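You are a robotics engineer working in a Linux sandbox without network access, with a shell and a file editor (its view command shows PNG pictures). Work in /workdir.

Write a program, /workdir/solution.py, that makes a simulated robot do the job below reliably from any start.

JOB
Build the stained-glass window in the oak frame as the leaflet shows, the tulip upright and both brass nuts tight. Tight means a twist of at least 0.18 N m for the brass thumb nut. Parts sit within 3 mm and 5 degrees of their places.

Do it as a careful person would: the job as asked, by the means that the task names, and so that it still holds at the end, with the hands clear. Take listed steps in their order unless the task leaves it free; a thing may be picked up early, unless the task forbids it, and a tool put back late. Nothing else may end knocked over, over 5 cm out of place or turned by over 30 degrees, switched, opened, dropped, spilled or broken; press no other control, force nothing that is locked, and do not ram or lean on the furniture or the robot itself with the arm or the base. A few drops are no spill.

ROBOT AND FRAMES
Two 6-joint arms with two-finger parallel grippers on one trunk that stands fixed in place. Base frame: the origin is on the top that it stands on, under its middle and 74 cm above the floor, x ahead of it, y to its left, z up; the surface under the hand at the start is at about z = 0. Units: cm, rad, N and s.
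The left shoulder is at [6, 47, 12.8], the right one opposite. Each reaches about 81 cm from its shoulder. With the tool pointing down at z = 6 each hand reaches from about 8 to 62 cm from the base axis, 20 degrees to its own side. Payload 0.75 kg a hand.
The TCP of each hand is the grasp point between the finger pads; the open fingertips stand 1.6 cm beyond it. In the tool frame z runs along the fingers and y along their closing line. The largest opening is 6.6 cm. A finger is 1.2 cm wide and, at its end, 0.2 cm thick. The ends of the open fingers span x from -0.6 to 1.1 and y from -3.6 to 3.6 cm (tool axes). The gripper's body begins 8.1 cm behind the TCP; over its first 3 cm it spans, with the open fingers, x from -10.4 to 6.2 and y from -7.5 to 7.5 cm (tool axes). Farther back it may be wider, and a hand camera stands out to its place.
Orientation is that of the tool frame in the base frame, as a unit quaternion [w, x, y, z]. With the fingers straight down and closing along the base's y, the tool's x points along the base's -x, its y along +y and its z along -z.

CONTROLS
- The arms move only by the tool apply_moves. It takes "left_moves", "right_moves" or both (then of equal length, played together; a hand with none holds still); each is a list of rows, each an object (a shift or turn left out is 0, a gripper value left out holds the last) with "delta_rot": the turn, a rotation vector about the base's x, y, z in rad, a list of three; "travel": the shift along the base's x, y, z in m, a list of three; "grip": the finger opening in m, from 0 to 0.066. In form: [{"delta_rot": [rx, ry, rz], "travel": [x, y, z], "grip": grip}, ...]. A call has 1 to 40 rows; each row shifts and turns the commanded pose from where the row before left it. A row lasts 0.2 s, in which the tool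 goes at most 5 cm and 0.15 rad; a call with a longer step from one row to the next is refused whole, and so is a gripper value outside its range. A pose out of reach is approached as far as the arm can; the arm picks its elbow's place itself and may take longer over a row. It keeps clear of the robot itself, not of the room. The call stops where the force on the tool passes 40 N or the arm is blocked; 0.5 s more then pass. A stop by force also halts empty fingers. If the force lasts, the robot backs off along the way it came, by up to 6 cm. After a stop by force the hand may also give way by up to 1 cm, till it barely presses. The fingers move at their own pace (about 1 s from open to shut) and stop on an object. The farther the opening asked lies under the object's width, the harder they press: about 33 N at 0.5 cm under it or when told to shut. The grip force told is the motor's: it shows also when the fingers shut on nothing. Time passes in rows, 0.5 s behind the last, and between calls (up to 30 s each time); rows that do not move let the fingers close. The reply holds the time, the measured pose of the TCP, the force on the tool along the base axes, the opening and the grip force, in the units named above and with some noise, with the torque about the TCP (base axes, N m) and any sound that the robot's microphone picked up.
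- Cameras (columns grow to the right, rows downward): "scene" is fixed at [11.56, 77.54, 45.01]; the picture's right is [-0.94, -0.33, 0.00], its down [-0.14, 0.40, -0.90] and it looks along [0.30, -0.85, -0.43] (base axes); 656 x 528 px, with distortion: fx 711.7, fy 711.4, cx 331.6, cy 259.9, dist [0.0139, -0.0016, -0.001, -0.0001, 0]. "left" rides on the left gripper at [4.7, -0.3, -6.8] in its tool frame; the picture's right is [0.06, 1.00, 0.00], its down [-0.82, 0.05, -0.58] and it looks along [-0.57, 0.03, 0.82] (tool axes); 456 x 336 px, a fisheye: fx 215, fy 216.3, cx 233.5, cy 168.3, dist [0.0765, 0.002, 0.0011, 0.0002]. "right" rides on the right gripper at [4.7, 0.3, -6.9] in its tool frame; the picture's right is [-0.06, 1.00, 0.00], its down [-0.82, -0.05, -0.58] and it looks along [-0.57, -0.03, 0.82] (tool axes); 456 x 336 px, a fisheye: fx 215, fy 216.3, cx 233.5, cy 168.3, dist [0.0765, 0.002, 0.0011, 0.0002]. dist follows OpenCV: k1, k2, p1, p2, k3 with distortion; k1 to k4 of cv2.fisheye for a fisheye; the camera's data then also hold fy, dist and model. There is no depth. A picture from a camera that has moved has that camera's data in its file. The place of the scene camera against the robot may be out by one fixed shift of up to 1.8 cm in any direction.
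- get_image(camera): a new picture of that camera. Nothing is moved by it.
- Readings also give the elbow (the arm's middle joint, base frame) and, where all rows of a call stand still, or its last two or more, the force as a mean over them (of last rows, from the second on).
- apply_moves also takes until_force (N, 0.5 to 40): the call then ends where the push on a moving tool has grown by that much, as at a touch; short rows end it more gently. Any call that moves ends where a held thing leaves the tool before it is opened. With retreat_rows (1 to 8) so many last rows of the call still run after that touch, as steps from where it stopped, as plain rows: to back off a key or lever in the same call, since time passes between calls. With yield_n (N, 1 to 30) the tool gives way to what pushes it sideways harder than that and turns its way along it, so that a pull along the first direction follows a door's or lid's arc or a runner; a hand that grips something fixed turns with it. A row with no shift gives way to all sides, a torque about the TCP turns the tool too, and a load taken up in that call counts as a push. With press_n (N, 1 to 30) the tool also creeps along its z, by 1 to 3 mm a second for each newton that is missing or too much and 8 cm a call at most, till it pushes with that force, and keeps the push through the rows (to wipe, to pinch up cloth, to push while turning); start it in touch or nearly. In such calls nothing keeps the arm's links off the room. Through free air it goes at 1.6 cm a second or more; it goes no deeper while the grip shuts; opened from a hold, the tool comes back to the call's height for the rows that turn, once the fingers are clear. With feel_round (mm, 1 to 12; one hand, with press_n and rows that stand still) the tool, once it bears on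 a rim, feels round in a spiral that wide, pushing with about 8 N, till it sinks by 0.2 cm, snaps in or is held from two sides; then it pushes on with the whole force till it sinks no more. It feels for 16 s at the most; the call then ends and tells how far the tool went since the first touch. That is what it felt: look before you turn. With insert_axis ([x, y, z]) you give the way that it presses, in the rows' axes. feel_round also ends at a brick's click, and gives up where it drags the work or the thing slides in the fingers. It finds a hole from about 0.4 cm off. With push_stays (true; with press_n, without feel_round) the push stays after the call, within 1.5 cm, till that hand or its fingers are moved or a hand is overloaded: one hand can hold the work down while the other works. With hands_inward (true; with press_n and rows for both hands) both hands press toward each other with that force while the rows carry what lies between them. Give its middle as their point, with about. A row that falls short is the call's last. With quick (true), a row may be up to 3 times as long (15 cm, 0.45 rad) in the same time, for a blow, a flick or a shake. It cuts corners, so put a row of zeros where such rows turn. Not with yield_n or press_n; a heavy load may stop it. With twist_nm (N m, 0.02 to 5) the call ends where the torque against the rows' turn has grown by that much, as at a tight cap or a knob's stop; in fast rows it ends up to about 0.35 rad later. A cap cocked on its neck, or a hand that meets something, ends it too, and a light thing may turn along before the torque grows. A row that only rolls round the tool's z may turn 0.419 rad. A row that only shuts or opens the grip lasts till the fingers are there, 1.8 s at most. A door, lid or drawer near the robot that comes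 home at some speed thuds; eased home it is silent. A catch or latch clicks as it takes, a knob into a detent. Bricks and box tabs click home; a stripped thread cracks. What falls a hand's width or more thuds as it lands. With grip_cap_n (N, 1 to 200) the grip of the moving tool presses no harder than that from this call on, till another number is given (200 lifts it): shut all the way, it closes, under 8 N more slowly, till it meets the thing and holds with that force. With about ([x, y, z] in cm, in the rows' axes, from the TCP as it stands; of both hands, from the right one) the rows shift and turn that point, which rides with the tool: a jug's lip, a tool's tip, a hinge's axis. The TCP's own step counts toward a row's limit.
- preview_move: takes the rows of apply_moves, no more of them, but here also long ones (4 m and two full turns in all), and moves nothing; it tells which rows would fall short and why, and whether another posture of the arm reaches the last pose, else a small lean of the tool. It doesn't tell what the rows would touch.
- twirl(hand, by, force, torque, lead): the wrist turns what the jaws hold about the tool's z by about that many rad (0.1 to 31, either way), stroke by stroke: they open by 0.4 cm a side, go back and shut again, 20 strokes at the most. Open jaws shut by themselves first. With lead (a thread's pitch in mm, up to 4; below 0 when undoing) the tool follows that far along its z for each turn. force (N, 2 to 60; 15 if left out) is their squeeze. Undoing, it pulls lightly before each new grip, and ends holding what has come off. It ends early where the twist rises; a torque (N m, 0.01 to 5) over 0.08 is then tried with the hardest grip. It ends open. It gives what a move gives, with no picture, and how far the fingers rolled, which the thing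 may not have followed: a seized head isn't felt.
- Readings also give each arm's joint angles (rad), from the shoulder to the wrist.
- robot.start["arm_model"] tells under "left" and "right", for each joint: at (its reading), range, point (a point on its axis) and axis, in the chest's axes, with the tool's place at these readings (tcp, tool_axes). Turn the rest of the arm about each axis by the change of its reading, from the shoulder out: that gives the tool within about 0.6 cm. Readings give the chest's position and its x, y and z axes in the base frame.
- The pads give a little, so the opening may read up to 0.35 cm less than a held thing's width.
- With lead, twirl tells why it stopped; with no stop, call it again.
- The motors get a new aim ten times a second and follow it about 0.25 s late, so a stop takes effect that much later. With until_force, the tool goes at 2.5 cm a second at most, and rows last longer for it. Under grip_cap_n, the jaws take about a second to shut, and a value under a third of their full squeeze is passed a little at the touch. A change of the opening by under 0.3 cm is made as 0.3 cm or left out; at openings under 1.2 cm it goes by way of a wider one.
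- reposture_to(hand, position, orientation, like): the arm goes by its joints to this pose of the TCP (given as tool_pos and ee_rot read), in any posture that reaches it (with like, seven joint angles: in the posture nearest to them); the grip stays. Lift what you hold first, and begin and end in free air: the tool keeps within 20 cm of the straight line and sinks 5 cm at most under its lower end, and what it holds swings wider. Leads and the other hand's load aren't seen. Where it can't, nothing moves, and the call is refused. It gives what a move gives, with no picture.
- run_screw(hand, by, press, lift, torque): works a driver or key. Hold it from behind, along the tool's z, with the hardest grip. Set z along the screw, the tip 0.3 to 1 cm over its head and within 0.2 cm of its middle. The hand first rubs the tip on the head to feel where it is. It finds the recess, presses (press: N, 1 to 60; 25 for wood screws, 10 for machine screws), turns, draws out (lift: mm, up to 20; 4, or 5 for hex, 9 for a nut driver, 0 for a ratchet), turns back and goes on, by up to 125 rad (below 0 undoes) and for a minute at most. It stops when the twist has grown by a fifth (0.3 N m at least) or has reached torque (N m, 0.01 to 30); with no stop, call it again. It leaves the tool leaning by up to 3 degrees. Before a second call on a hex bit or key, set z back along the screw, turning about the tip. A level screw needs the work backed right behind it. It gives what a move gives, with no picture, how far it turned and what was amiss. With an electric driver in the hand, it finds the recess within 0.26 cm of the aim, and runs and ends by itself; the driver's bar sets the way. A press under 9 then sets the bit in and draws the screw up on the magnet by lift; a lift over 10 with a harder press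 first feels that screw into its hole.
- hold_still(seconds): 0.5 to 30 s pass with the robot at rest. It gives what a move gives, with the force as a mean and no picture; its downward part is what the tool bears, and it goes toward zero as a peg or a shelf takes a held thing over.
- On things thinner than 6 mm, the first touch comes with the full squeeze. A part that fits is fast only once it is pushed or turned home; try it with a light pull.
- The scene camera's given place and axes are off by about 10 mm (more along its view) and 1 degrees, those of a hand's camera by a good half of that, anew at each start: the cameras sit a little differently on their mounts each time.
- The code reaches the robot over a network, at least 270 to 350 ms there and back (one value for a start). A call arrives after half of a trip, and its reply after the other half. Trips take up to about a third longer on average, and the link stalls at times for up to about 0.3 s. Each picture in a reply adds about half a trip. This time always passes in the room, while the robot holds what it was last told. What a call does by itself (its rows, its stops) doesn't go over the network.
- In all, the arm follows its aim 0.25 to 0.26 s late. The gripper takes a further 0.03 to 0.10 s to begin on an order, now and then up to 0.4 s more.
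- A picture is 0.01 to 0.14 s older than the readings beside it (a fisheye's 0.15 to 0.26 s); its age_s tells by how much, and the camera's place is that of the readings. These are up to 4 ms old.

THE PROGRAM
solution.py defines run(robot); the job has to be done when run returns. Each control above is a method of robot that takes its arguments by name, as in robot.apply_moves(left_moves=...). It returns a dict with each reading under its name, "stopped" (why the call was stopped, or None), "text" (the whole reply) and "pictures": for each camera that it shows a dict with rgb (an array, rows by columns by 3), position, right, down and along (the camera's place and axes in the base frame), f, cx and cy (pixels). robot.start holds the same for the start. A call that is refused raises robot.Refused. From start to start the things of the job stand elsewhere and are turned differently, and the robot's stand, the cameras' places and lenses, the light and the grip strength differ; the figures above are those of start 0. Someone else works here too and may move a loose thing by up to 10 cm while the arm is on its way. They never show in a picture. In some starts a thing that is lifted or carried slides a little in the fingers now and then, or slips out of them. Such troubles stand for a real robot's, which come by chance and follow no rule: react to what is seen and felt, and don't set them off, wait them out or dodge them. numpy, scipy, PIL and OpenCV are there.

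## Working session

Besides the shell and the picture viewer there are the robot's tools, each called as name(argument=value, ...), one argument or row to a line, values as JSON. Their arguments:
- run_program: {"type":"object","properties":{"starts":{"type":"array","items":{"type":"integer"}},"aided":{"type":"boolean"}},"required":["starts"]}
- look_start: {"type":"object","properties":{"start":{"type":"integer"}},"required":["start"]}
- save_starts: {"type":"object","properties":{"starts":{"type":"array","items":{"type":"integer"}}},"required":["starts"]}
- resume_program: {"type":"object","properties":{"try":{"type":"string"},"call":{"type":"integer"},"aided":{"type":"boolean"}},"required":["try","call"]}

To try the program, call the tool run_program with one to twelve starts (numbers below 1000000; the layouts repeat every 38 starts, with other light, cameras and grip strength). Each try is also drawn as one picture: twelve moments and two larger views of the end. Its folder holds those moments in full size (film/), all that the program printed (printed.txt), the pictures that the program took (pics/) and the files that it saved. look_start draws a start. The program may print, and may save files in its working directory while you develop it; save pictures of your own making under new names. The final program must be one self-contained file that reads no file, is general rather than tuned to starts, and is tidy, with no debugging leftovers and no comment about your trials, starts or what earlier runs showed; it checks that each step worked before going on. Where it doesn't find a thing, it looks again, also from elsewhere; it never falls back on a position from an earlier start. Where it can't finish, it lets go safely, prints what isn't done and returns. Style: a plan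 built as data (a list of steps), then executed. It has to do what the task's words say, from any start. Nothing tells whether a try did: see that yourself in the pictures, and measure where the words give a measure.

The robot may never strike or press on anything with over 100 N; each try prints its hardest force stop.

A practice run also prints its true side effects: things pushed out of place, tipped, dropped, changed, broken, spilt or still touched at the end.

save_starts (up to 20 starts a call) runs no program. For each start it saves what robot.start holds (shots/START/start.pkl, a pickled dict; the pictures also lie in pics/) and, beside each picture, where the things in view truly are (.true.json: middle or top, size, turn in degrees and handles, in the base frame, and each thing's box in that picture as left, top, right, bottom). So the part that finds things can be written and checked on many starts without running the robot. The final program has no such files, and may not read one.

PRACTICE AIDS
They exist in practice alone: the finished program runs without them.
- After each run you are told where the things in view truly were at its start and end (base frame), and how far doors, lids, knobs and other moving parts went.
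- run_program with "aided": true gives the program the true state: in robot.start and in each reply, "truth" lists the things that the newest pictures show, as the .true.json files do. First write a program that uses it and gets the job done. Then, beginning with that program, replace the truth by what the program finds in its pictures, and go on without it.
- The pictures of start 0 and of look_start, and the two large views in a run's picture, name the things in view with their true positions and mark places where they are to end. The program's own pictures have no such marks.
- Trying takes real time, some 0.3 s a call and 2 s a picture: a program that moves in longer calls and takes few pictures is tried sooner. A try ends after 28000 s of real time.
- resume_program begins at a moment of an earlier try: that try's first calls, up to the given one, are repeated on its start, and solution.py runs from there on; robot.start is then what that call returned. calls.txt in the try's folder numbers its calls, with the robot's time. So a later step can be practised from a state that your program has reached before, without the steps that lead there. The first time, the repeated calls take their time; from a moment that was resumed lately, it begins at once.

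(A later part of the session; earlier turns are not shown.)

```bash
cd /workdir && for s in 420 446 447 423 429 445 425; do echo == $s; grep "stroke\|^TROUBLE.*nut\|^STEP 1[23]\|TRUTH.*oak" runs/021_start$s/log.txt | sed 's/  stroke //; s/np.float64//g' | awk '{ if ($5=="h" && $6>0.13) {n++; if ($9=="True") print "   (early)",$0; next}; print }' | cut -c1-190 | tail -n 34; done
```

```text
== 420
STEP 12 brass nut
   (early) 634 right lean 40 h 0.6 turned 149.93 True asked 150.0 [2.48, 32.9, 2.48, ''] [(21.3, -155.0)]
   (early) 651 right lean 40 h 0.55 turned 149.59 True asked 150.0 [2.44, 33.1, 2.42, ''] [(21.2, 15.0)]
   (early) 669 right lean 40 h 0.51 turned 149.55 True asked 150.0 [2.42, 33.3, 2.42, ''] [(21.2, 20.0)]
   (early) 690 right lean 40 h 0.42 turned 150.03 True asked 150.0 [2.44, 33.1, 2.42, ''] [(21.1, 151.0)]
   (early) 695 right lean 40 h 0.41 turned 39.71 True asked 40.0 [2.5, 33.0, 2.5, ''] [(21.0, 163.0)]
   (early) 699 right lean 40 h 0.41 turned 39.99 True asked 40.0 [2.5, 34.0, 2.5, ''] [(21.0, 163.0)]
   (early) 703 right lean 40 h 0.4 turned 39.73 True asked 40.0 [2.48, 33.3, 2.48, ''] [(21.0, 163.0)]
   (early) 708 right lean 40 h 0.4 turned 39.9 True asked 40.0 [2.42, 33.0, 2.41, ''] [(21.0, 43.0)]
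   (early) 729 right lean 40 h 0.32 turned 149.7 True asked 150.0 [2.45, 33.3, 2.46, ''] [(20.9, -75.0)]
   (early) 734 right lean 40 h 0.31 turned 39.9 True asked 40.0 [2.5, 33.0, 2.5, ''] [(20.8, -63.0)]
   (early) 738 right lean 40 h 0.3 turned 39.81 True asked 40.0 [2.5, 33.1, 2.5, ''] [(20.8, -63.0)]
   (early) 742 right lean 40 h 0.3 turned 39.61 True asked 40.0 [2.5, 33.1, 2.48, ''] [(20.8, -63.0)]
   (early) 747 right lean 40 h 0.3 turned 39.62 True asked 40.0 [2.44, 32.4, 2.41, ''] [(20.8, 177.0)]
   (early) 768 right lean 40 h 0.22 turned 62.48 True asked 150.0 [2.46, 32.9, 2.32, 'ue grew by the amount asked; t'] [(20.8, 62.0)]
   (early) 773 right lean 40 h 0.21 turned 20.98 True asked 40.0 [2.5, 32.7, 2.35, 'e grew by the amount asked; th'] [(20.7, 172.0)]
   (early) 777 right lean 40 h 0.21 turned 23.31 True asked 40.0 [2.5, 32.8, 2.35, 'e grew by the amount asked; th'] [(20.7, 172.0)]
   (early) 781 right lean 39 h 0.21 turned 22.58 True asked 40.0 [2.5, 33.0, 2.35, 'e grew by the amount asked; th'] [(20.7, 172.0)]
   (early) 786 right lean 40 h 0.21 turned 23.6 True asked 40.0 [2.5, 33.6, 2.35, 'e grew by the amount asked; th'] [(20.7, 170.0)]
   (early) 790 right lean 40 h 0.21 turned 25.17 True asked 40.0 [2.5, 33.1, 2.36, 'e grew by the amount asked; th'] [(20.7, 170.0)]
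STEP 13 brass nut
   (early) 858 left lean 0 h 0.6 turned 179.74 True asked 180.0 [2.5, 33.3, 2.5, ''] [(20.7, 170.0), (21.3, -37.0)]
   (early) 862 left lean 0 h 0.59 turned 39.75 True asked 40.0 [2.5, 33.3, 2.5, ''] [(20.7, 170.0), (21.3, -37.0)]
   (early) 867 left lean 0 h 0.58 turned 39.92 True asked 40.0 [2.5, 32.5, 2.5, ''] [(20.7, 170.0), (21.2, 103.0)]
   (early) 871 left lean 0 h 0.58 turned 39.91 True asked 40.0 [2.47, 32.8, 2.46, ''] [(20.7, 170.0), (21.2, 103.0)]
927 left lean 0 h 0.09 turned 132.83 True asked 180.0 [2.33, 33.5, 2.34, 'e grew by the amount asked; th'] [(20.7, 170.0), (20.8, 80.0)]
932 left lean 0 h 0.08 turned 1.21 True asked 40.0 [2.33, 33.1, 2.33, ' grew by the amount asked; the'] [(20.7, 170.0), (20.7, -55.0)]
936 left lean 0 h 0.08 turned 2.78 True asked 40.0 [2.34, 33.0, 2.33, ' grew by the amount asked; the'] [(20.7, 170.0), (20.7, -55.0)]
940 left lean 0 h 0.08 turned 5.13 True asked 40.0 [2.36, 33.0, 2.34, ' grew by the amount asked; the'] [(20.7, 170.0), (20.7, -55.0)]
945 left lean 0 h 0.08 turned 7.38 True asked 40.0 [2.4, 32.7, 2.34, ' grew by the amount asked; the'] [(20.7, 170.0), (20.7, -61.0)]
949 left lean 0 h 0.08 turned 8.19 True asked 40.0 [2.41, 32.9, 2.33, ' grew by the amount asked; the'] [(20.7, 170.0), (20.7, -61.0)]
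== 446
STEP 12 brass nut
656 right lean 0 h 0.1 turned 179.38 False asked 180.0 [2.32, 30.2, 2.32, ''] [(20.9, -150.0)]
661 right lean 0 h 0.05 turned 179.61 False asked 180.0 [2.32, 29.8, 2.32, ''] [(20.8, 30.0)]
665 right lean 0 h 0.0 turned 25.28 True asked 40.0 [2.35, 29.5, 2.35, 'e grew by the amount asked; th'] [(20.8, 30.0)]
669 right lean 0 h 0 turned 33.68 True asked 40.0 [2.49, 30.2, 2.35, 'e grew by the amount asked; th'] [(20.8, 30.0)]
674 right lean 0 h 0 turned 1.41 True asked 40.0 [2.44, 29.7, 2.46, 'e grew by the amount asked; th'] [(20.7, 176.0)]
STEP 13 brass nut
760 left lean 0 h 0.1 turned 179.4 False asked 180.0 [2.35, 29.7, 2.35, ''] [(20.9, 76.0), (20.7, 176.0)]
765 left lean 0 h 0.05 turned 179.07 False asked 180.0 [2.35, 30.1, 2.35, ''] [(20.7, -104.0), (20.7, 176.0)]
769 left lean 0 h 0.0 turned 16.11 True asked 40.0 [2.35, 29.6, 2.35, ' grew by the amount asked; the'] [(20.7, -104.0), (20.7, 176.0)]
773 left lean 0 h 0.0 turned 21.9 True asked 40.0 [2.49, 29.9, 2.35, ' grew by the amount asked; the'] [(20.7, -104.0), (20.7, 176.0)]
778 left lean 0 h 0 turned 21.49 True asked 40.0 [2.49, 30.0, 2.35, ' grew by the amount asked; the'] [(20.7, 55.0), (20.7, 176.0)]
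== 447
STEP 12 brass nut
582 right lean 20 h 0.13 turned 129.64 False asked 130.0 [2.4, 33.0, 2.33, ''] [(20.9, 115.0)]
587 right lean 20 h 0.1 turned 129.19 False asked 130.0 [2.4, 32.8, 2.31, ''] [(20.8, 71.0)]
591 right lean 20 h 0.06 turned 129.65 False asked 130.0 [2.4, 32.8, 2.31, ''] [(20.8, 71.0)]
595 right lean 20 h 0.02 turned 3.49 True asked 85.42 [2.38, 33.2, 2.35, 'e grew by the amount asked; th'] [(20.8, 71.0)]
600 right lean 21 h 0.02 turned 9.99 True asked 40.0 [2.31, 33.3, 2.33, 'e grew by the amount asked; th'] [(20.7, 154.0)]
604 right lean 20 h 0.02 turned 13.47 True asked 40.0 [2.44, 33.0, 2.33, 'e grew by the amount asked; th'] [(20.7, 154.0)]
STEP 13 brass nut
694 left lean 0 h 0.1 turned 179.87 False asked 180.0 [2.31, 33.3, 2.31, ''] [(20.7, 140.0), (20.9, -65.0)]
699 left lean 0 h 0.05 turned 179.7 False asked 180.0 [2.33, 33.2, 2.33, ''] [(20.7, 140.0), (20.8, 115.0)]
703 left lean 0 h 0.0 turned 30.48 True asked 40.0 [2.33, 32.8, 2.33, ' grew by the amount asked; the'] [(20.7, 140.0), (20.8, 115.0)]
707 left lean 0 h 0 turned 0.76 True asked 40.0 [2.46, 32.9, 2.49, ' grew by the amount asked; the'] [(20.7, 140.0), (20.8, 115.0)]
712 left lean 0 h 0 turned 1.2 True asked 40.0 [2.46, 33.2, 2.49, ' grew by the amount asked; the'] [(20.7, 140.0), (20.7, -96.0)]
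== 423
STEP 12 brass nut
   (early) 721 right lean 0 h 0.6 turned 179.48 True asked 180.0 [2.52, 22.9, 2.52, ''] [(21.3, -137.0)]
   (early) 725 right lean 0 h 0.59 turned 39.33 True asked 40.0 [2.52, 23.3, 2.52, ''] [(21.3, -137.0)]
   (early) 730 right lean 0 h 0.58 turned 39.92 True asked 40.0 [2.47, 23.0, 2.47, ''] [(21.2, 4.0)]
786 right lean 1 h 0.1 turned 170.07 True asked 180.0 [2.35, 23.1, 2.35, 'ue grew by the amount asked; t'] [(20.8, -162.0)]
790 right lean 0 h 0.08 turned 39.83 False asked 40.0 [2.45, 23.3, 2.35, ''] [(20.8, -162.0)]
795 right lean 0 h 0.07 turned 40.01 False asked 40.0 [2.35, 23.1, 2.35, ''] [(20.7, -159.0)]
799 right lean 0 h 0.06 turned -0.12 True asked 40.0 [2.35, 22.6, 2.35, 'e grew by the amount asked; th'] [(20.7, -159.0)]
803 right lean 0 h 0.06 turned 0.85 True asked 40.0 [2.35, 23.1, 2.38, 'e grew by the amount asked; th'] [(20.7, -159.0)]
808 right lean 1 h 0.06 turned 38.21 False asked 40.0 [2.35, 23.3, 2.33, ''] [(20.7, -160.0)]
812 right lean 0 h 0.05 turned 0.11 True asked 40.0 [2.35, 23.0, 2.35, 'e grew by the amount asked; th'] [(20.7, -160.0)]
STEP 13 brass nut
   (early) 859 left lean 10 h 0.6 turned 149.76 True asked 150.0 [2.52, 22.7, 2.5, ''] [(21.3, -160.0), (20.7, -160.0)]
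   (early) 863 left lean 10 h 0.59 turned 39.31 True asked 40.0 [2.47, 22.9, 2.47, ''] [(21.3, -160.0), (20.7, -160.0)]
   (early) 868 left lean 10 h 0.58 turned 39.66 True asked 40.0 [2.47, 22.9, 2.47, ''] [(21.2, 9.0), (20.7, -160.0)]
   (early) 872 left lean 10 h 0.58 turned 39.92 True asked 40.0 [2.5, 22.6, 2.5, ''] [(21.2, 9.0), (20.7, -160.0)]
   (early) 876 left lean 10 h 0.58 turned 39.58 True asked 40.0 [2.52, 22.7, 2.52, ''] [(21.2, 9.0), (20.7, -160.0)]
   (early) 881 left lean 10 h 0.57 turned 39.72 True asked 40.0 [2.5, 22.8, 2.5, ''] [(21.2, -115.0), (20.7, -160.0)]
== 429
STEP 12 brass nut
   (early) 628 left lean 50 h 0.57 turned 109.71 True asked 110.0 [2.48, 21.6, 2.48, ''] [(21.3, 18.0)]
   (early) 650 left lean 50 h 0.5 turned 110.11 True asked 110.0 [2.49, 22.2, 2.35, ''] [(21.2, 35.0)]
   (early) 654 left lean 50 h 0.49 turned 40.2 True asked 40.0 [2.51, 21.7, 2.51, ''] [(21.2, 35.0)]
   (early) 659 left lean 50 h 0.48 turned 40.38 True asked 40.0 [2.51, 21.8, 2.51, ''] [(21.1, 143.0)]
   (early) 663 left lean 50 h 0.48 turned 39.83 True asked 40.0 [2.49, 21.8, 2.48, ''] [(21.1, 143.0)]
   (early) 685 left lean 50 h 0.41 turned 109.65 True asked 110.0 [2.49, 22.5, 2.49, ''] [(21.0, -169.0)]
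   (early) 698 left lean 50 h 0.38 turned 40.19 True asked 40.0 [2.44, 21.4, 2.42, ''] [(21.0, -7.0)]
   (early) 702 left lean 50 h 0.38 turned 39.86 True asked 40.0 [2.46, 21.7, 2.46, ''] [(21.0, -7.0)]
   (early) 706 left lean 50 h 0.38 turned 39.97 True asked 40.0 [2.49, 21.8, 2.48, ''] [(21.0, -7.0)]
   (early) 711 left lean 50 h 0.37 turned 39.86 True asked 40.0 [2.51, 22.0, 2.51, ''] [(21.0, -131.0)]
   (early) 715 left lean 50 h 0.37 turned 40.06 True asked 40.0 [2.51, 22.5, 2.51, ''] [(21.0, -131.0)]
   (early) 719 left lean 50 h 0.37 turned 39.69 True asked 40.0 [2.48, 22.4, 2.48, ''] [(21.0, -131.0)]
STEP 13 brass nut
   (early) 767 left lean 1 h 0.6 turned 179.82 True asked 180.0 [2.51, 21.5, 2.51, ''] [(20.9, 108.0), (21.3, 47.0)]
   (early) 771 left lean 0 h 0.59 turned 39.52 True asked 40.0 [2.51, 22.3, 2.51, ''] [(20.9, 108.0), (21.3, 47.0)]
   (early) 776 left lean 0 h 0.58 turned 39.63 True asked 40.0 [2.51, 21.8, 2.51, ''] [(20.9, 108.0), (21.2, -172.0)]
   (early) 780 left lean 0 h 0.58 turned 39.44 True asked 40.0 [2.48, 22.4, 2.48, ''] [(20.9, 108.0), (21.2, -172.0)]
836 left lean 1 h 0.09 turned 148.39 True asked 180.0 [2.35, 21.7, 2.37, 'e grew by the amount asked; th'] [(20.9, 108.0), (20.8, 164.0)]
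841 left lean 1 h 0.08 turned 18.96 True asked 40.0 [2.49, 22.0, 2.35, ' grew by the amount asked; the'] [(20.9, 108.0), (20.7, 15.0)]
845 left lean 0 h 0.08 turned 19.96 True asked 40.0 [2.51, 22.4, 2.37, ' grew by the amount asked; the'] [(20.9, 108.0), (20.7, 15.0)]
== 445
STEP 12 brass nut
731 right lean 0 h 0.1 turned 179.74 False asked 180.0 [2.34, 31.2, 2.34, ''] [(20.9, 112.0)]
736 right lean 0 h 0.05 turned 179.83 False asked 180.0 [2.34, 30.8, 2.34, ''] [(20.8, -68.0)]
740 right lean 0 h 0.0 turned 34.4 True asked 40.0 [2.32, 30.8, 2.32, 'e grew by the amount asked; th'] [(20.8, -68.0)]
744 right lean 0 h 0 turned 38.54 True asked 40.0 [2.43, 31.1, 2.5, ''] [(20.8, -68.0)]
749 right lean 0 h 0 turned 12.47 True asked 40.0 [2.45, 31.2, 2.34, 'e grew by the amount asked; th'] [(20.7, 55.0)]
STEP 13 brass nut
TROUBLE 765 the brass nut has slipped out of the fingers
TROUBLE 777 the brass nut is not seen where it was
TROUBLE 790 the brass nut is not seen where it was
TROUBLE 802 the brass nut is not seen where it was
TROUBLE 814 the brass nut is not seen where it was
TROUBLE 833 the fingers missed the brass nut
TROUBLE 844 the brass nut is not seen where it was
TROUBLE 857 the brass nut is not seen where it was
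TROUBLE 868 the brass nut is not seen where it was
TROUBLE 883 the brass nut is not seen where it was
== 425
    TRUTH 844 oak frame [25.8 -1.3 11. ] -11.0 0
TROUBLE 848 the fingers missed the nut
   (early) 862 right lean 30 h 0.39 turned 139.07 True asked 140.0 [2.5, 29.1, 2.5, ''] [(21.1, -21.0)]
    TRUTH 893 oak frame [25.8 -1.8 11. ] -13.0 0
TROUBLE 897 the fingers missed the nut
   (early) 909 right lean 30 h 0.22 turned 159.74 True asked 160.0 [2.47, 29.2, 2.42, ''] [(20.9, 116.0)]
   (early) 913 right lean 30 h 0.21 turned 39.47 True asked 40.0 [2.5, 28.8, 2.47, ''] [(20.9, 116.0)]
935 right lean 30 h 0.13 turned 159.48 True asked 160.0 [2.5, 28.9, 2.5, ''] [(20.8, 155.0)]
939 right lean 30 h 0.12 turned 39.91 False asked 40.0 [2.35, 29.1, 2.33, ''] [(20.8, 155.0)]
944 right lean 30 h 0.11 turned 40.03 False asked 40.0 [2.35, 28.9, 2.35, ''] [(20.7, 153.0)]
948 right lean 30 h 0.09 turned 39.7 False asked 40.0 [2.35, 28.8, 2.35, ''] [(20.7, 153.0)]
952 right lean 30 h 0.08 turned 69.93 True asked 160.0 [2.4, 29.0, 2.38, 'ue grew by the amount asked; t'] [(20.7, 153.0)]
957 right lean 30 h 0.08 turned 27.24 True asked 40.0 [2.5, 28.9, 2.4, 'e grew by the amount asked; th'] [(20.7, 38.0)]
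961 right lean 29 h 0.08 turned 38.63 True asked 40.0 [2.5, 28.7, 2.5, ''] [(20.7, 38.0)]
STEP 13 brass nut
   (early) 1007 left lean 40 h 0.58 turned 79.69 True asked 80.0 [2.42, 29.3, 2.42, ''] [(21.3, 9.0), (20.7, 37.0)]
   (early) 1012 left lean 40 h 0.57 turned 39.81 True asked 40.0 [2.5, 29.0, 2.5, ''] [(21.3, -151.0), (20.7, 37.0)]
   (early) 1016 left lean 40 h 0.57 turned 39.59 True asked 40.0 [2.5, 28.9, 2.5, ''] [(21.3, -151.0), (20.7, 37.0)]
   (early) 1020 left lean 40 h 0.56 turned 39.22 True asked 40.0 [2.47, 28.8, 2.47, ''] [(21.3, -151.0), (20.7, 37.0)]
   (early) 1042 left lean 40 h 0.51 turned 79.4 True asked 80.0 [2.47, 28.6, 2.45, ''] [(21.2, -29.0), (20.7, 37.0)]
   (early) 1046 left lean 40 h 0.5 turned 39.2 True asked 40.0 [2.5, 29.0, 2.5, ''] [(21.2, -29.0), (20.7, 37.0)]
   (early) 1051 left lean 40 h 0.5 turned 39.51 True asked 40.0 [2.45, 28.8, 2.45, ''] [(21.1, 128.0), (20.7, 37.0)]
   (early) 1072 left lean 40 h 0.44 turned 79.07 True asked 80.0 [2.45, 29.2, 2.42, ''] [(21.1, 15.0), (20.7, 37.0)]
   (early) 1077 left lean 40 h 0.43 turned 39.44 True asked 40.0 [2.5, 29.2, 2.5, ''] [(21.0, 165.0), (20.7, 37.0)]
   (early) 1081 left lean 40 h 0.43 turned 40.11 True asked 40.0 [2.5, 29.1, 2.5, ''] [(21.0, 165.0), (20.7, 37.0)]
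   (early) 1085 left lean 40 h 0.43 turned 39.19 True asked 40.0 [2.45, 29.2, 2.45, ''] [(21.0, 165.0), (20.7, 37.0)]
   (early) 1098 left lean 40 h 0.4 turned 38.67 True asked 40.0 [2.42, 29.4, 2.42, ''] [(21.0, 49.0), (20.7, 37.0)]
   (early) 1103 left lean 40 h 0.4 turned 38.75 True asked 40.0 [2.47, 28.7, 2.47, ''] [(21.0, -68.0), (20.7, 37.0)]
   (early) 1107 left lean 40 h 0.39 turned 38.88 True asked 40.0 [2.5, 29.1, 2.5, ''] [(21.0, -68.0), (20.7, 37.0)]
   (early) 1129 left lean 40 h 0.34 turned 79.02 True asked 80.0 [2.47, 28.8, 2.47, ''] [(20.9, 21.0), (20.7, 37.0)]
   (early) 1133 left lean 40 h 0.33 turned 39.28 True asked 40.0 [2.5, 29.5, 2.5, ''] [(20.9, 21.0), (20.7, 37.0)]
   (early) 1137 left lean 40 h 0.33 turned 39.06 True asked 40.0 [2.47, 28.5, 2.45, ''] [(20.9, 21.0), (20.7, 37.0)]
   (early) 1159 left lean 40 h 0.27 turned 78.54 True asked 80.0 [2.47, 29.5, 2.47, ''] [(20.8, 106.0), (20.7, 37.0)]
   (early) 1163 left lean 40 h 0.26 turned 38.71 True asked 40.0 [2.5, 29.0, 2.5, ''] [(20.8, 106.0), (20.7, 37.0)]
```

```bash
cd /workdir; wc -l src/*.py; cat src/00*.py src/10_geometry.py src/20_shapes.py src/25_arm.py 2>/dev/null
```

```text
    98 src/10_geometry.py
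   193 src/20_shapes.py
    87 src/25_arm.py
   315 src/30_vision.py
    96 src/35_kinds.py
   171 src/40_world.py
   119 src/45_clear.py
   127 src/50_motion.py
   286 src/55_eyes.py
   152 src/57_survey.py
   241 src/60_plan.py
   385 src/70_work.py
    76 src/80_shift.py
   120 src/90_run.py
  2466 total
"""Builds the stained-glass window with two arms and their hand cameras.

Every thing is a model of convex solids whose edges are fitted to the pictures. One Kalman filter
keeps the things' poses together with the arms' own errors, so that a held part is known against
the frame far better than the readings tell. Units are cm, rad and N; a pose is a 4 x 4 matrix and
a twist is (shift, rotation vector).
"""
import contextlib
import functools
import itertools
from collections import namedtuple

import cv2
import numpy as np
from scipy.linalg import block_diag
from scipy.optimize import linear_sum_assignment
from scipy.spatial import ConvexHull
from scipy.spatial.transform import Rotation

cv2.setNumThreads(1)
RANDOM = np.random.default_rng(1)
DEG = np.pi / 180
X, Y, Z = np.eye(3)


class Trouble(Exception):
    """A step did not work out."""


# ---------------------------------------------------------------- geometry

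def pose(axes=np.eye(3), at=(0, 0, 0)):
    result = np.eye(4)
    result[:3, :3], result[:3, 3] = axes, at
    return result


def shift(x=0.0, y=0.0, z=0.0):
    return pose(at=(x, y, z))


def turn(axis, angle):
    return pose(cv2.Rodrigues(np.asarray(axis, float) * angle)[0])


def poses(axes, at):
    """Many poses, from rows of axes and of places."""
    result = np.tile(np.eye(4), (len(at), 1, 1))
    result[:, :3, :3], result[:, :3, 3] = axes, at
    return result


def invert(a):
    result = a.copy()
    result[..., :3, :3] = a[..., :3, :3].swapaxes(-1, -2)
    result[..., :3, 3:] = -result[..., :3, :3] @ a[..., :3, 3:]
    return result


def carry(a, points):
    """Points moved by a pose; by many poses, a row of points for each."""
    return points @ a[..., :3, :3].swapaxes(-1, -2) + (a[:3, 3] if a.ndim == 2 else a[:, None, :3, 3])


def twisted(twist):
    return pose(turn(twist[3:], 1.0)[:3, :3], twist[:3])


def twist_of(a):
    return np.r_[a[:3, 3], Rotation.from_matrix(a[:3, :3]).as_rotvec()]


def adjoint(a):
    """Maps a twist in the frame `a` to the frame that `a` is given in."""
    result = np.zeros((6, 6))
    result[:3, :3] = result[3:, 3:] = a[:3, :3]
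    result[:3, 3:] = np.cross(a[:3, 3], a[:3, :3].T).T
    return result


def blend(a, b, share):
    """The pose at that share of the straight way from a to b."""
    spin = twist_of(b @ invert(a))[3:]
    return pose(turn(spin, share)[:3, :3] @ a[:3, :3], a[:3, 3] + share * (b[:3, 3] - a[:3, 3]))


def norm(vectors):
    return np.sqrt(np.einsum('...i,...i', vectors, vectors))


def unit(vectors):
    vectors = np.asarray(vectors, float)
    return vectors / (norm(vectors)[..., None] + 1e-12)


def spread(*sigmas):
    """Covariance of a twist from its six deviations, in cm and degrees."""
    return np.diag((np.array(sigmas, float) * [1, 1, 1, DEG, DEG, DEG]) ** 2)


# ---------------------------------------------------------------- shapes

TABLE, OAK, PLY, LEAD, BRASS, BLACK, PAPER, GLASS, STAINED, ANY = range(10)
Solid = namedtuple('Solid', 'corners material face_material round', defaults=(None, False))


def box(xs, ys, zs, material, face_material=None):
    """A box between these bounds; one number stands for plus and minus that."""
    spans = [(-s, s) if np.isscalar(s) else s for s in (xs, ys, zs)]
    return Solid(np.array(list(itertools.product(*spans)), float), material, face_material)


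def lathe(rings, material, x=0.0, sides=20):
    """A round solid through rings of (radius, height)."""
    angles = np.arange(sides) * 2 * np.pi / sides
    corners = [(x + r * np.cos(a), r * np.sin(a), z) for r, z in rings for a in angles]
    return Solid(np.array(corners), material, None, True)


def mirrored(solids, axis):
    return solids + [s._replace(corners=s.corners * (1 - 2 * axis)) for s in solids]


class Shape:
    """A union of convex solids, with points along its edges for fitting it and for keeping clear of it."""

    def __init__(self, solids, step=0.15):
        planes, paint, self.first, edges = [], [], [], []
        for solid in solids:
            hull = ConvexHull(solid.corners)
            own = np.unique(hull.equations.round(6) + 0.0, axis=0)
            self.first.append(len(planes))
            planes += list(own)
            faced = solid.face_material is not None
            paint += [solid.face_material if faced and abs(p[1]) > 0.9 else solid.material for p in own]
            for i, neighbours in enumerate(hull.neighbors):
                for k, j in enumerate(neighbours):
                    sides = hull.equations[[i, j], :3]
                    if i < j and sides[0] @ sides[1] < 0.9999:
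                        edges.append((solid.corners[np.delete(hull.simplices[i], k)], sides, solid.round))
        self.solids, self.planes, self.paint = solids, np.array(planes, np.float32), np.array(paint)
        self.corners = np.unique(np.concatenate([s.corners for s in solids]), axis=0)
        self.bounds = np.array([self.corners.min(0), self.corners.max(0)])
        self.middle, self.half = self.bounds.mean(0), np.ptp(self.bounds, axis=0) / 2
        self._sample(edges, step)
        self.rim = np.r_[self.corners, self.points[self.spacing >= 4 * step]]

    def _sample(self, edges, step):
        rows = []
        for number, ((a, b), sides, is_round) in enumerate(edges):
            count = max(1, round(norm(b - a) / step))
            k = np.arange(count)
            away = np.abs(k - count // 2)
            level = np.where(away == 0, 2 * count, away & -away)
            fixed = np.r_[unit(b - a), sides.ravel(), number, is_round, sides[0] @ sides[1] > 0.85]
            rows.append(np.c_[a + ((k + 0.5) / count)[:, None] * (b - a), np.tile(fixed, (count, 1)), level])
        rows = np.concatenate(rows)
        filled = sum((self.distance(rows[:, :3] + 0.01 * (i * rows[:, 6:9] + j * rows[:, 9:12])) < -1e-4).astype(int)
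                     for i, j in ((1, -1), (-1, 1), (1, 1)))
        rows = rows[np.where(rows[:, 13] > 0, filled < 3, filled % 2 == 0) | (rows[:, 14] > 0) & (filled < 3)]
        self.points, self.tangents, self.sides = rows[:, :3], rows[:, 3:6], rows[:, 6:12].reshape(-1, 2, 3)
        self.edge, self.soft, self.spacing = rows[:, 12].astype(int), rows[:, 14] > 0, rows[:, 15] * step

    def rough_distance(self, points):
        return norm(np.maximum(np.abs(points - self.middle) - self.half, 0))

    def distance(self, points):
        """How far points lie outside it; near an edge somewhat less than that."""
        heights = self.planes[:, :3] @ points.T.astype(np.float32) + self.planes[:, 3:]
        return np.min([part.max(0) for part in np.split(heights, self.first[1:])], 0)

    def gaps(self, points, cap, radii=0.0):
        """For each row of points, or of balls, the least distance from it, up to `cap`."""
        rough = self.rough_distance(points)
        near = rough - radii < cap
        if near.any():
            rough[near] = np.maximum(self.distance(points[near]), np.where(rough[near] > 0, rough[near], -np.inf))
        return np.minimum((rough - radii).min(1), cap)

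    def overlap(self, place, others):
        """The share of its edges that lie inside other shapes."""
        points = carry(place, self.rim)
        return sum(np.mean(shape.distance(carry(invert(at), points)) < -0.12) for shape, at in others)

    def cast(self, origin, rays, depth):
        """For the rays that meet it nearer than `depth`: their indices, depths and planes."""
        ends = (self.bounds - origin)[:, None] / np.where(np.abs(rays) < 1e-9, 1e-9, rays)
        near, far = ends.min(0).max(1), ends.max(0).min(1)
        which = np.flatnonzero((near < far) & (far > 0) & (near < depth))
        if not len(which):
            return which, which, which
        slope = self.planes[:, :3] @ rays[which].T.astype(np.float32)
        slope[slope == 0] = 1e-9
        cut = -(self.planes[:, :3] @ origin + self.planes[:, 3]).astype(np.float32)[:, None] / slope
        inward = np.where(slope < 0, cut, -np.inf)
        enter = np.maximum.reduceat(inward, self.first)
        leave = np.minimum.reduceat(np.where(slope > 0, cut, np.inf), self.first)
        hit = np.where((enter < leave) & (enter > 0), enter, np.inf).min(0)
        met = hit < depth[which]
        return which[met], hit[met], (inward[:, met] == hit[met]).argmax(0)


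BASE_TOP, POST_TOP, STUD_TOP = 3.36, 19.28, 21.9
SOCKET_U, SOCKET_FLOOR, POST_U, STUD_U = 3.22, 0.8, 10.3, 10.5
PANE_WIDTH, PANE_HEIGHT, LONG_LENGTH, WEB, HEART = 6.0, 7.6, 18.4, 0.3, 0.6
RAIL_HEIGHT, RAIL_LIP, BOARD_TOP = 1.4, 0.5, 0.8
RACK_PLACES = tuple(itertools.product((-4.3, 4.3), (-8.5, 0.0, 8.5)))
HOLDER_PLACES = ((-5.22, 10.26), (0.7, 10.26))
FINGERTIP, WIDEST = 1.6, 6.6


def frame_solids():
    """The oak frame: x runs along the window, y across it."""
    base, post = (0.53, BASE_TOP), (BASE_TOP, POST_TOP)
    half = [box((SOCKET_U + 0.63, 13.03), 0.46, base, OAK), box((9.53, 11.43), 1.075, post, OAK),
            *mirrored([box((9.1, 9.53), (0.27, 1.075), post, OAK)], Y),
            lathe([(0.275, POST_TOP), (0.275, STUD_TOP - 0.15), (0.15, STUD_TOP)], BRASS, STUD_U, 12)]
    return [box(13.5, 4.8, (0, base[0]), BLACK), box(SOCKET_U - 0.63, 0.46, base, OAK),
            *mirrored([box(13.03, (0.46, 4.3), base, OAK)], Y), *mirrored(half, X)]


def long_solids():
    """A long strip, from its foot up; the grooves open along x."""
    return [box(WEB / 2, 0.3, (0, LONG_LENGTH), LEAD), *mirrored([box(0.6, (0.3, 0.45), (0, LONG_LENGTH), LEAD)], Y)]


def short_solids():
    """A short strip about its middle, along x; the grooves open along z."""
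    return [box(2.51, 0.3, HEART / 2, LEAD), *mirrored([box(2.51, (0.3, 0.45), 0.6, LEAD)], Y),
            *mirrored([box((2.51, 3.0), 0.185, HEART / 2, LEAD)], X)]


def pane_solids():
    return [box(PANE_WIDTH / 2, 0.2, (0, PANE_HEIGHT), GLASS, ANY)]


def rail_solids():
    """The top rail, from the face that rests on the posts."""
    return [box(11.8, 1.2, (0, RAIL_HEIGHT), OAK), *mirrored([box(8.78, (0.57, 1.2), (-RAIL_LIP, 0), OAK)], Y),
            *mirrored([lathe([(0.373, -0.012), (0.373, RAIL_HEIGHT + 0.012)], BLACK, STUD_U, 12)], X)]


def nut_solids():
    return [lathe([(1.28, 0), (1.28, 1.22)], BRASS), lathe([(0.79, 1.22), (0.4, 1.75)], BRASS, sides=12),
            lathe([(0.4, 1.75), (0.75, 2.05), (0.08, 3.0)], BRASS, sides=12)]


def rack_solids():
    """The pane rack: three slots along x."""
    ribs = [box(7.65, (row + side * 0.25, row + side * 1.03), (BOARD_TOP, 2.0), PLY)
            for _, row in RACK_PLACES[:3] for side in (-1, 1)]
    return [box(8.0, 11.0, (0, BOARD_TOP), PLY)] + ribs


def board_solids():
    """The strip board with the block that holds the long strips."""
    ribs = [box((-6.0, -1.05), (y - 0.19, y + 0.19), (BOARD_TOP, 2.0), PLY) for y in (-10.03, -5.52, -1.01)]
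    return [box(8.0, 12.5, (0, BOARD_TOP), PLY), box((-7.52, 2.98), (8.52, 12.0), (BOARD_TOP, 3.8), PLY)] + ribs


def leaflet_solids():
    """The leaflet leans back from its foot at -y."""
    side = ((-9.6, 0), (-9.3, 0), (9.4, 26.5), (9.7, 26.3))
    return [Solid(np.array([(x, y, z) for x in (-21, 21) for y, z in side], float), PAPER)]


def finger_solids(opening):
    """The two fingers in the tool's axes: for each the blade and its root."""
    tip = [(x, y, 1.53) for x in (-0.145, 0.86) for y in (0.06, 0.23)]
    waist = [(x, y, -2.47) for x in (-1.56, 1.65) for y in (0.44, 2.02)]
    root = [(x, y, z) for x, z, inner in ((-3.1, -6.8, 0.85), (3.1, -6.8, 0.5), (2.9, -3.9, 0.4)) for y in (inner, 2.9)]
    return mirrored([Solid(np.array(part) + Y * opening / 2, BLACK) for part in (tip + waist, waist + root)], Y)


@functools.lru_cache(40)
def finger_shape(opening):
    return Shape(finger_solids(opening))


@functools.lru_cache(40)
def hand_shape(opening):
    """The whole gripper, its body a little too large, for keeping clear."""
    tip = [(x, y, FINGERTIP) for x in (-0.3, 0.97) for y in (0.0, 0.25)]
    waist = [(x, y, -2.5) for x in (-1.9, 1.9) for y in (0.25, 2.1)]
    root = [(x, y, z) for x, z in ((-3.2, -7), (3.2, -7), (3.1, -3.9), (-2.9, -4.4)) for y in (0.35, 3.0)]
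    fingers = [Solid(np.array(part) + Y * opening / 2, BLACK) for part in (tip + waist, waist + root)]
    bracket = ((-10.2, -8.6), (-11.5, -11.4), (-7.5, -15.5), (-3.5, -17.5), (-3.5, -12.5), (-7.5, -8.9))
    return Shape(mirrored(fingers, Y) + [
        box(3.4, 7.8, (-10.3, -6.7), BLACK), box((3.4, 6.5), 1.6, (-9.6, -6.4), BLACK),
        box((-4.1, 3.0), 3.5, (-17.5, -10.3), BLACK),
        Solid(np.array([(x, y, z) for x, z in bracket for y in (-3.3, 3.3)]), BLACK)], 0.5)


# ---------------------------------------------------------------- the arms' geometry

SHOULDERS = {'left': np.array([6.0, 47.0, 12.79]), 'right': np.array([6.0, -47.0, 12.79])}
UPPER_ARM, ELBOW_ANGLE, FOREARM, HAND = 30.594, 0.1974, 30.0, 19.98
JOINT_AXES = (2, 1, 1, 2, 1, 2)
JOINT_PLACES = np.array([(0, 0, 0), (0, 0, 0), (UPPER_ARM * np.sin(ELBOW_ANGLE), 0, UPPER_ARM * np.cos(ELBOW_ANGLE)),
                         (0, 0, FOREARM), (0, 0, 0), (0, 0, HAND)])
WAIST, UPPER, FORE, ROLL, WRIST, TOOL = range(6)
LINK_WEIGHTS = ((UPPER, (1, 0, 17), 8.8), (FORE, (0, 0, 15), 7.8), (TOOL, (-1, 0, -12), 8.8))
SAG = np.array([0.0, 2.4, 2.0, 19.0, 7.0, 0.0]) * 1e-3
FRICTION, LOAD_FRICTION = np.array([2.2, 4.0, 5.2, 2.7, 2.1, 2.2]) * 1e-3, np.array([0, 1.2, 0, 0, 0, 0]) * 1e-3


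def joint_limits(side):
    """The range that is used; toward the middle the waist ends where the arm would meet the trunk."""
    waist = (-1.31, 0.9) if side == 'left' else (-0.9, 1.31)
    return np.array([waist, (-1.3, 1.18), (0.36, 2.8), (-2.98, 2.98), (0.25, 2.14), (-2.98, 2.98)]).T


def link_poses(side, joints):
    """The six links' poses for rows of joint angles; the last is the tool's."""
    joints = np.atleast_2d(joints)
    steps = np.tile(np.eye(4), (6, len(joints), 1, 1))
    for step, axis, angles, place in zip(steps, JOINT_AXES, joints.T, JOINT_PLACES):
        i, j = (axis + 1) % 3, (axis + 2) % 3
        step[:, i, i] = step[:, j, j] = np.cos(angles)
        step[:, j, i], step[:, i, j], step[:, :3, 3] = np.sin(angles), -np.sin(angles), place
    steps[0, :, :3, 3] = SHOULDERS[side]
    return np.stack(list(itertools.accumulate(steps, np.matmul)), 1)


def tool_pose(side, joints):
    return link_poses(side, joints)[0, TOOL]


def solve_joints(side, tools):
    """Joint angles for tool poses, elbow up and wrist bent forward; they may lie beyond the limits."""
    wrist = tools[..., :3, 3] - HAND * tools[..., :3, 2] - SHOULDERS[side]
    waist, out = np.arctan2(wrist[..., 1], wrist[..., 0]), np.hypot(wrist[..., 0], wrist[..., 1])
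    bend = np.arccos(np.clip((norm(wrist) ** 2 - UPPER_ARM ** 2 - FOREARM ** 2) / (2 * UPPER_ARM * FOREARM), -1, 1))
    lean = np.arctan2(out, wrist[..., 2]) - np.arctan2(FOREARM * np.sin(bend), UPPER_ARM + FOREARM * np.cos(bend))
    cw, sw, cp, sp = np.cos(waist), np.sin(waist), np.cos(lean + bend), np.sin(lean + bend)
    forearm = np.stack([cw * cp, sw * cp, -sp, -sw, cw, 0 * cw, cw * sp, sw * sp, cp], -1).reshape(*cw.shape, 3, 3)
    rest = forearm @ tools[..., :3, :3]
    return np.stack([waist, lean - ELBOW_ANGLE, bend + ELBOW_ANGLE, np.arctan2(rest[..., 1, 2], rest[..., 0, 2]),
                     np.arccos(rest[..., 2, 2].clip(-1, 1)), np.arctan2(rest[..., 2, 1], -rest[..., 2, 0])], -1)


def joint_room(side, joints):
    """How far the joints are from their nearest limit; for the stretching elbow, 12 cm of reach count as a rad."""
    low, high = joint_limits(side)
    spare = (UPPER_ARM + FOREARM) * (np.cos((low[FORE] - ELBOW_ANGLE) / 2) - np.cos((joints[..., FORE] - ELBOW_ANGLE) / 2))
    room = np.minimum(joints - low, high - joints)
    room[..., FORE] = np.minimum(spare / 12, high[FORE] - joints[..., FORE])
    return room.min(-1)


def within_limits(side, joints):
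    low, high = joint_limits(side)
    return joints.clip(low - 0.03, high + 0.03)


def joint_twists(links):
    """The twist, in the base frame, that each joint gives the tool per rad."""
    axes = np.array([link[:3, axis] for link, axis in zip(links, JOINT_AXES)])
    return np.c_[np.cross(links[:, :3, 3], axes), axes].T


def slackness(side, joints):
    """For rows of joint angles: how far each joint sags behind its command, and how far friction holds it back."""
    links, torque = link_poses(side, joints), np.zeros(np.atleast_2d(joints).shape)
    for link, centre, weight in LINK_WEIGHTS:
        at = carry(links[:, link], np.array([centre], float))[:, 0]
        for joint in range(link + 1):
            torque[:, joint] += weight * np.cross(links[:, joint, :3, JOINT_AXES[joint]], at - links[:, joint, :3, 3])[:, 2] / 100
    return SAG * torque, FRICTION + LOAD_FRICTION * np.abs(torque)


def tool_reading(side, reply):
    return pose(Rotation.from_quat(np.roll(reply[side + '_ee_rot'], -1)).as_matrix(), reply[side + '_tool_pos'])


def camera_pose(picture):
    left, _, right = np.linalg.svd(np.array([picture['right'], picture['down'], picture['along']]).T)
    return pose(left @ right, picture['position'])
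```

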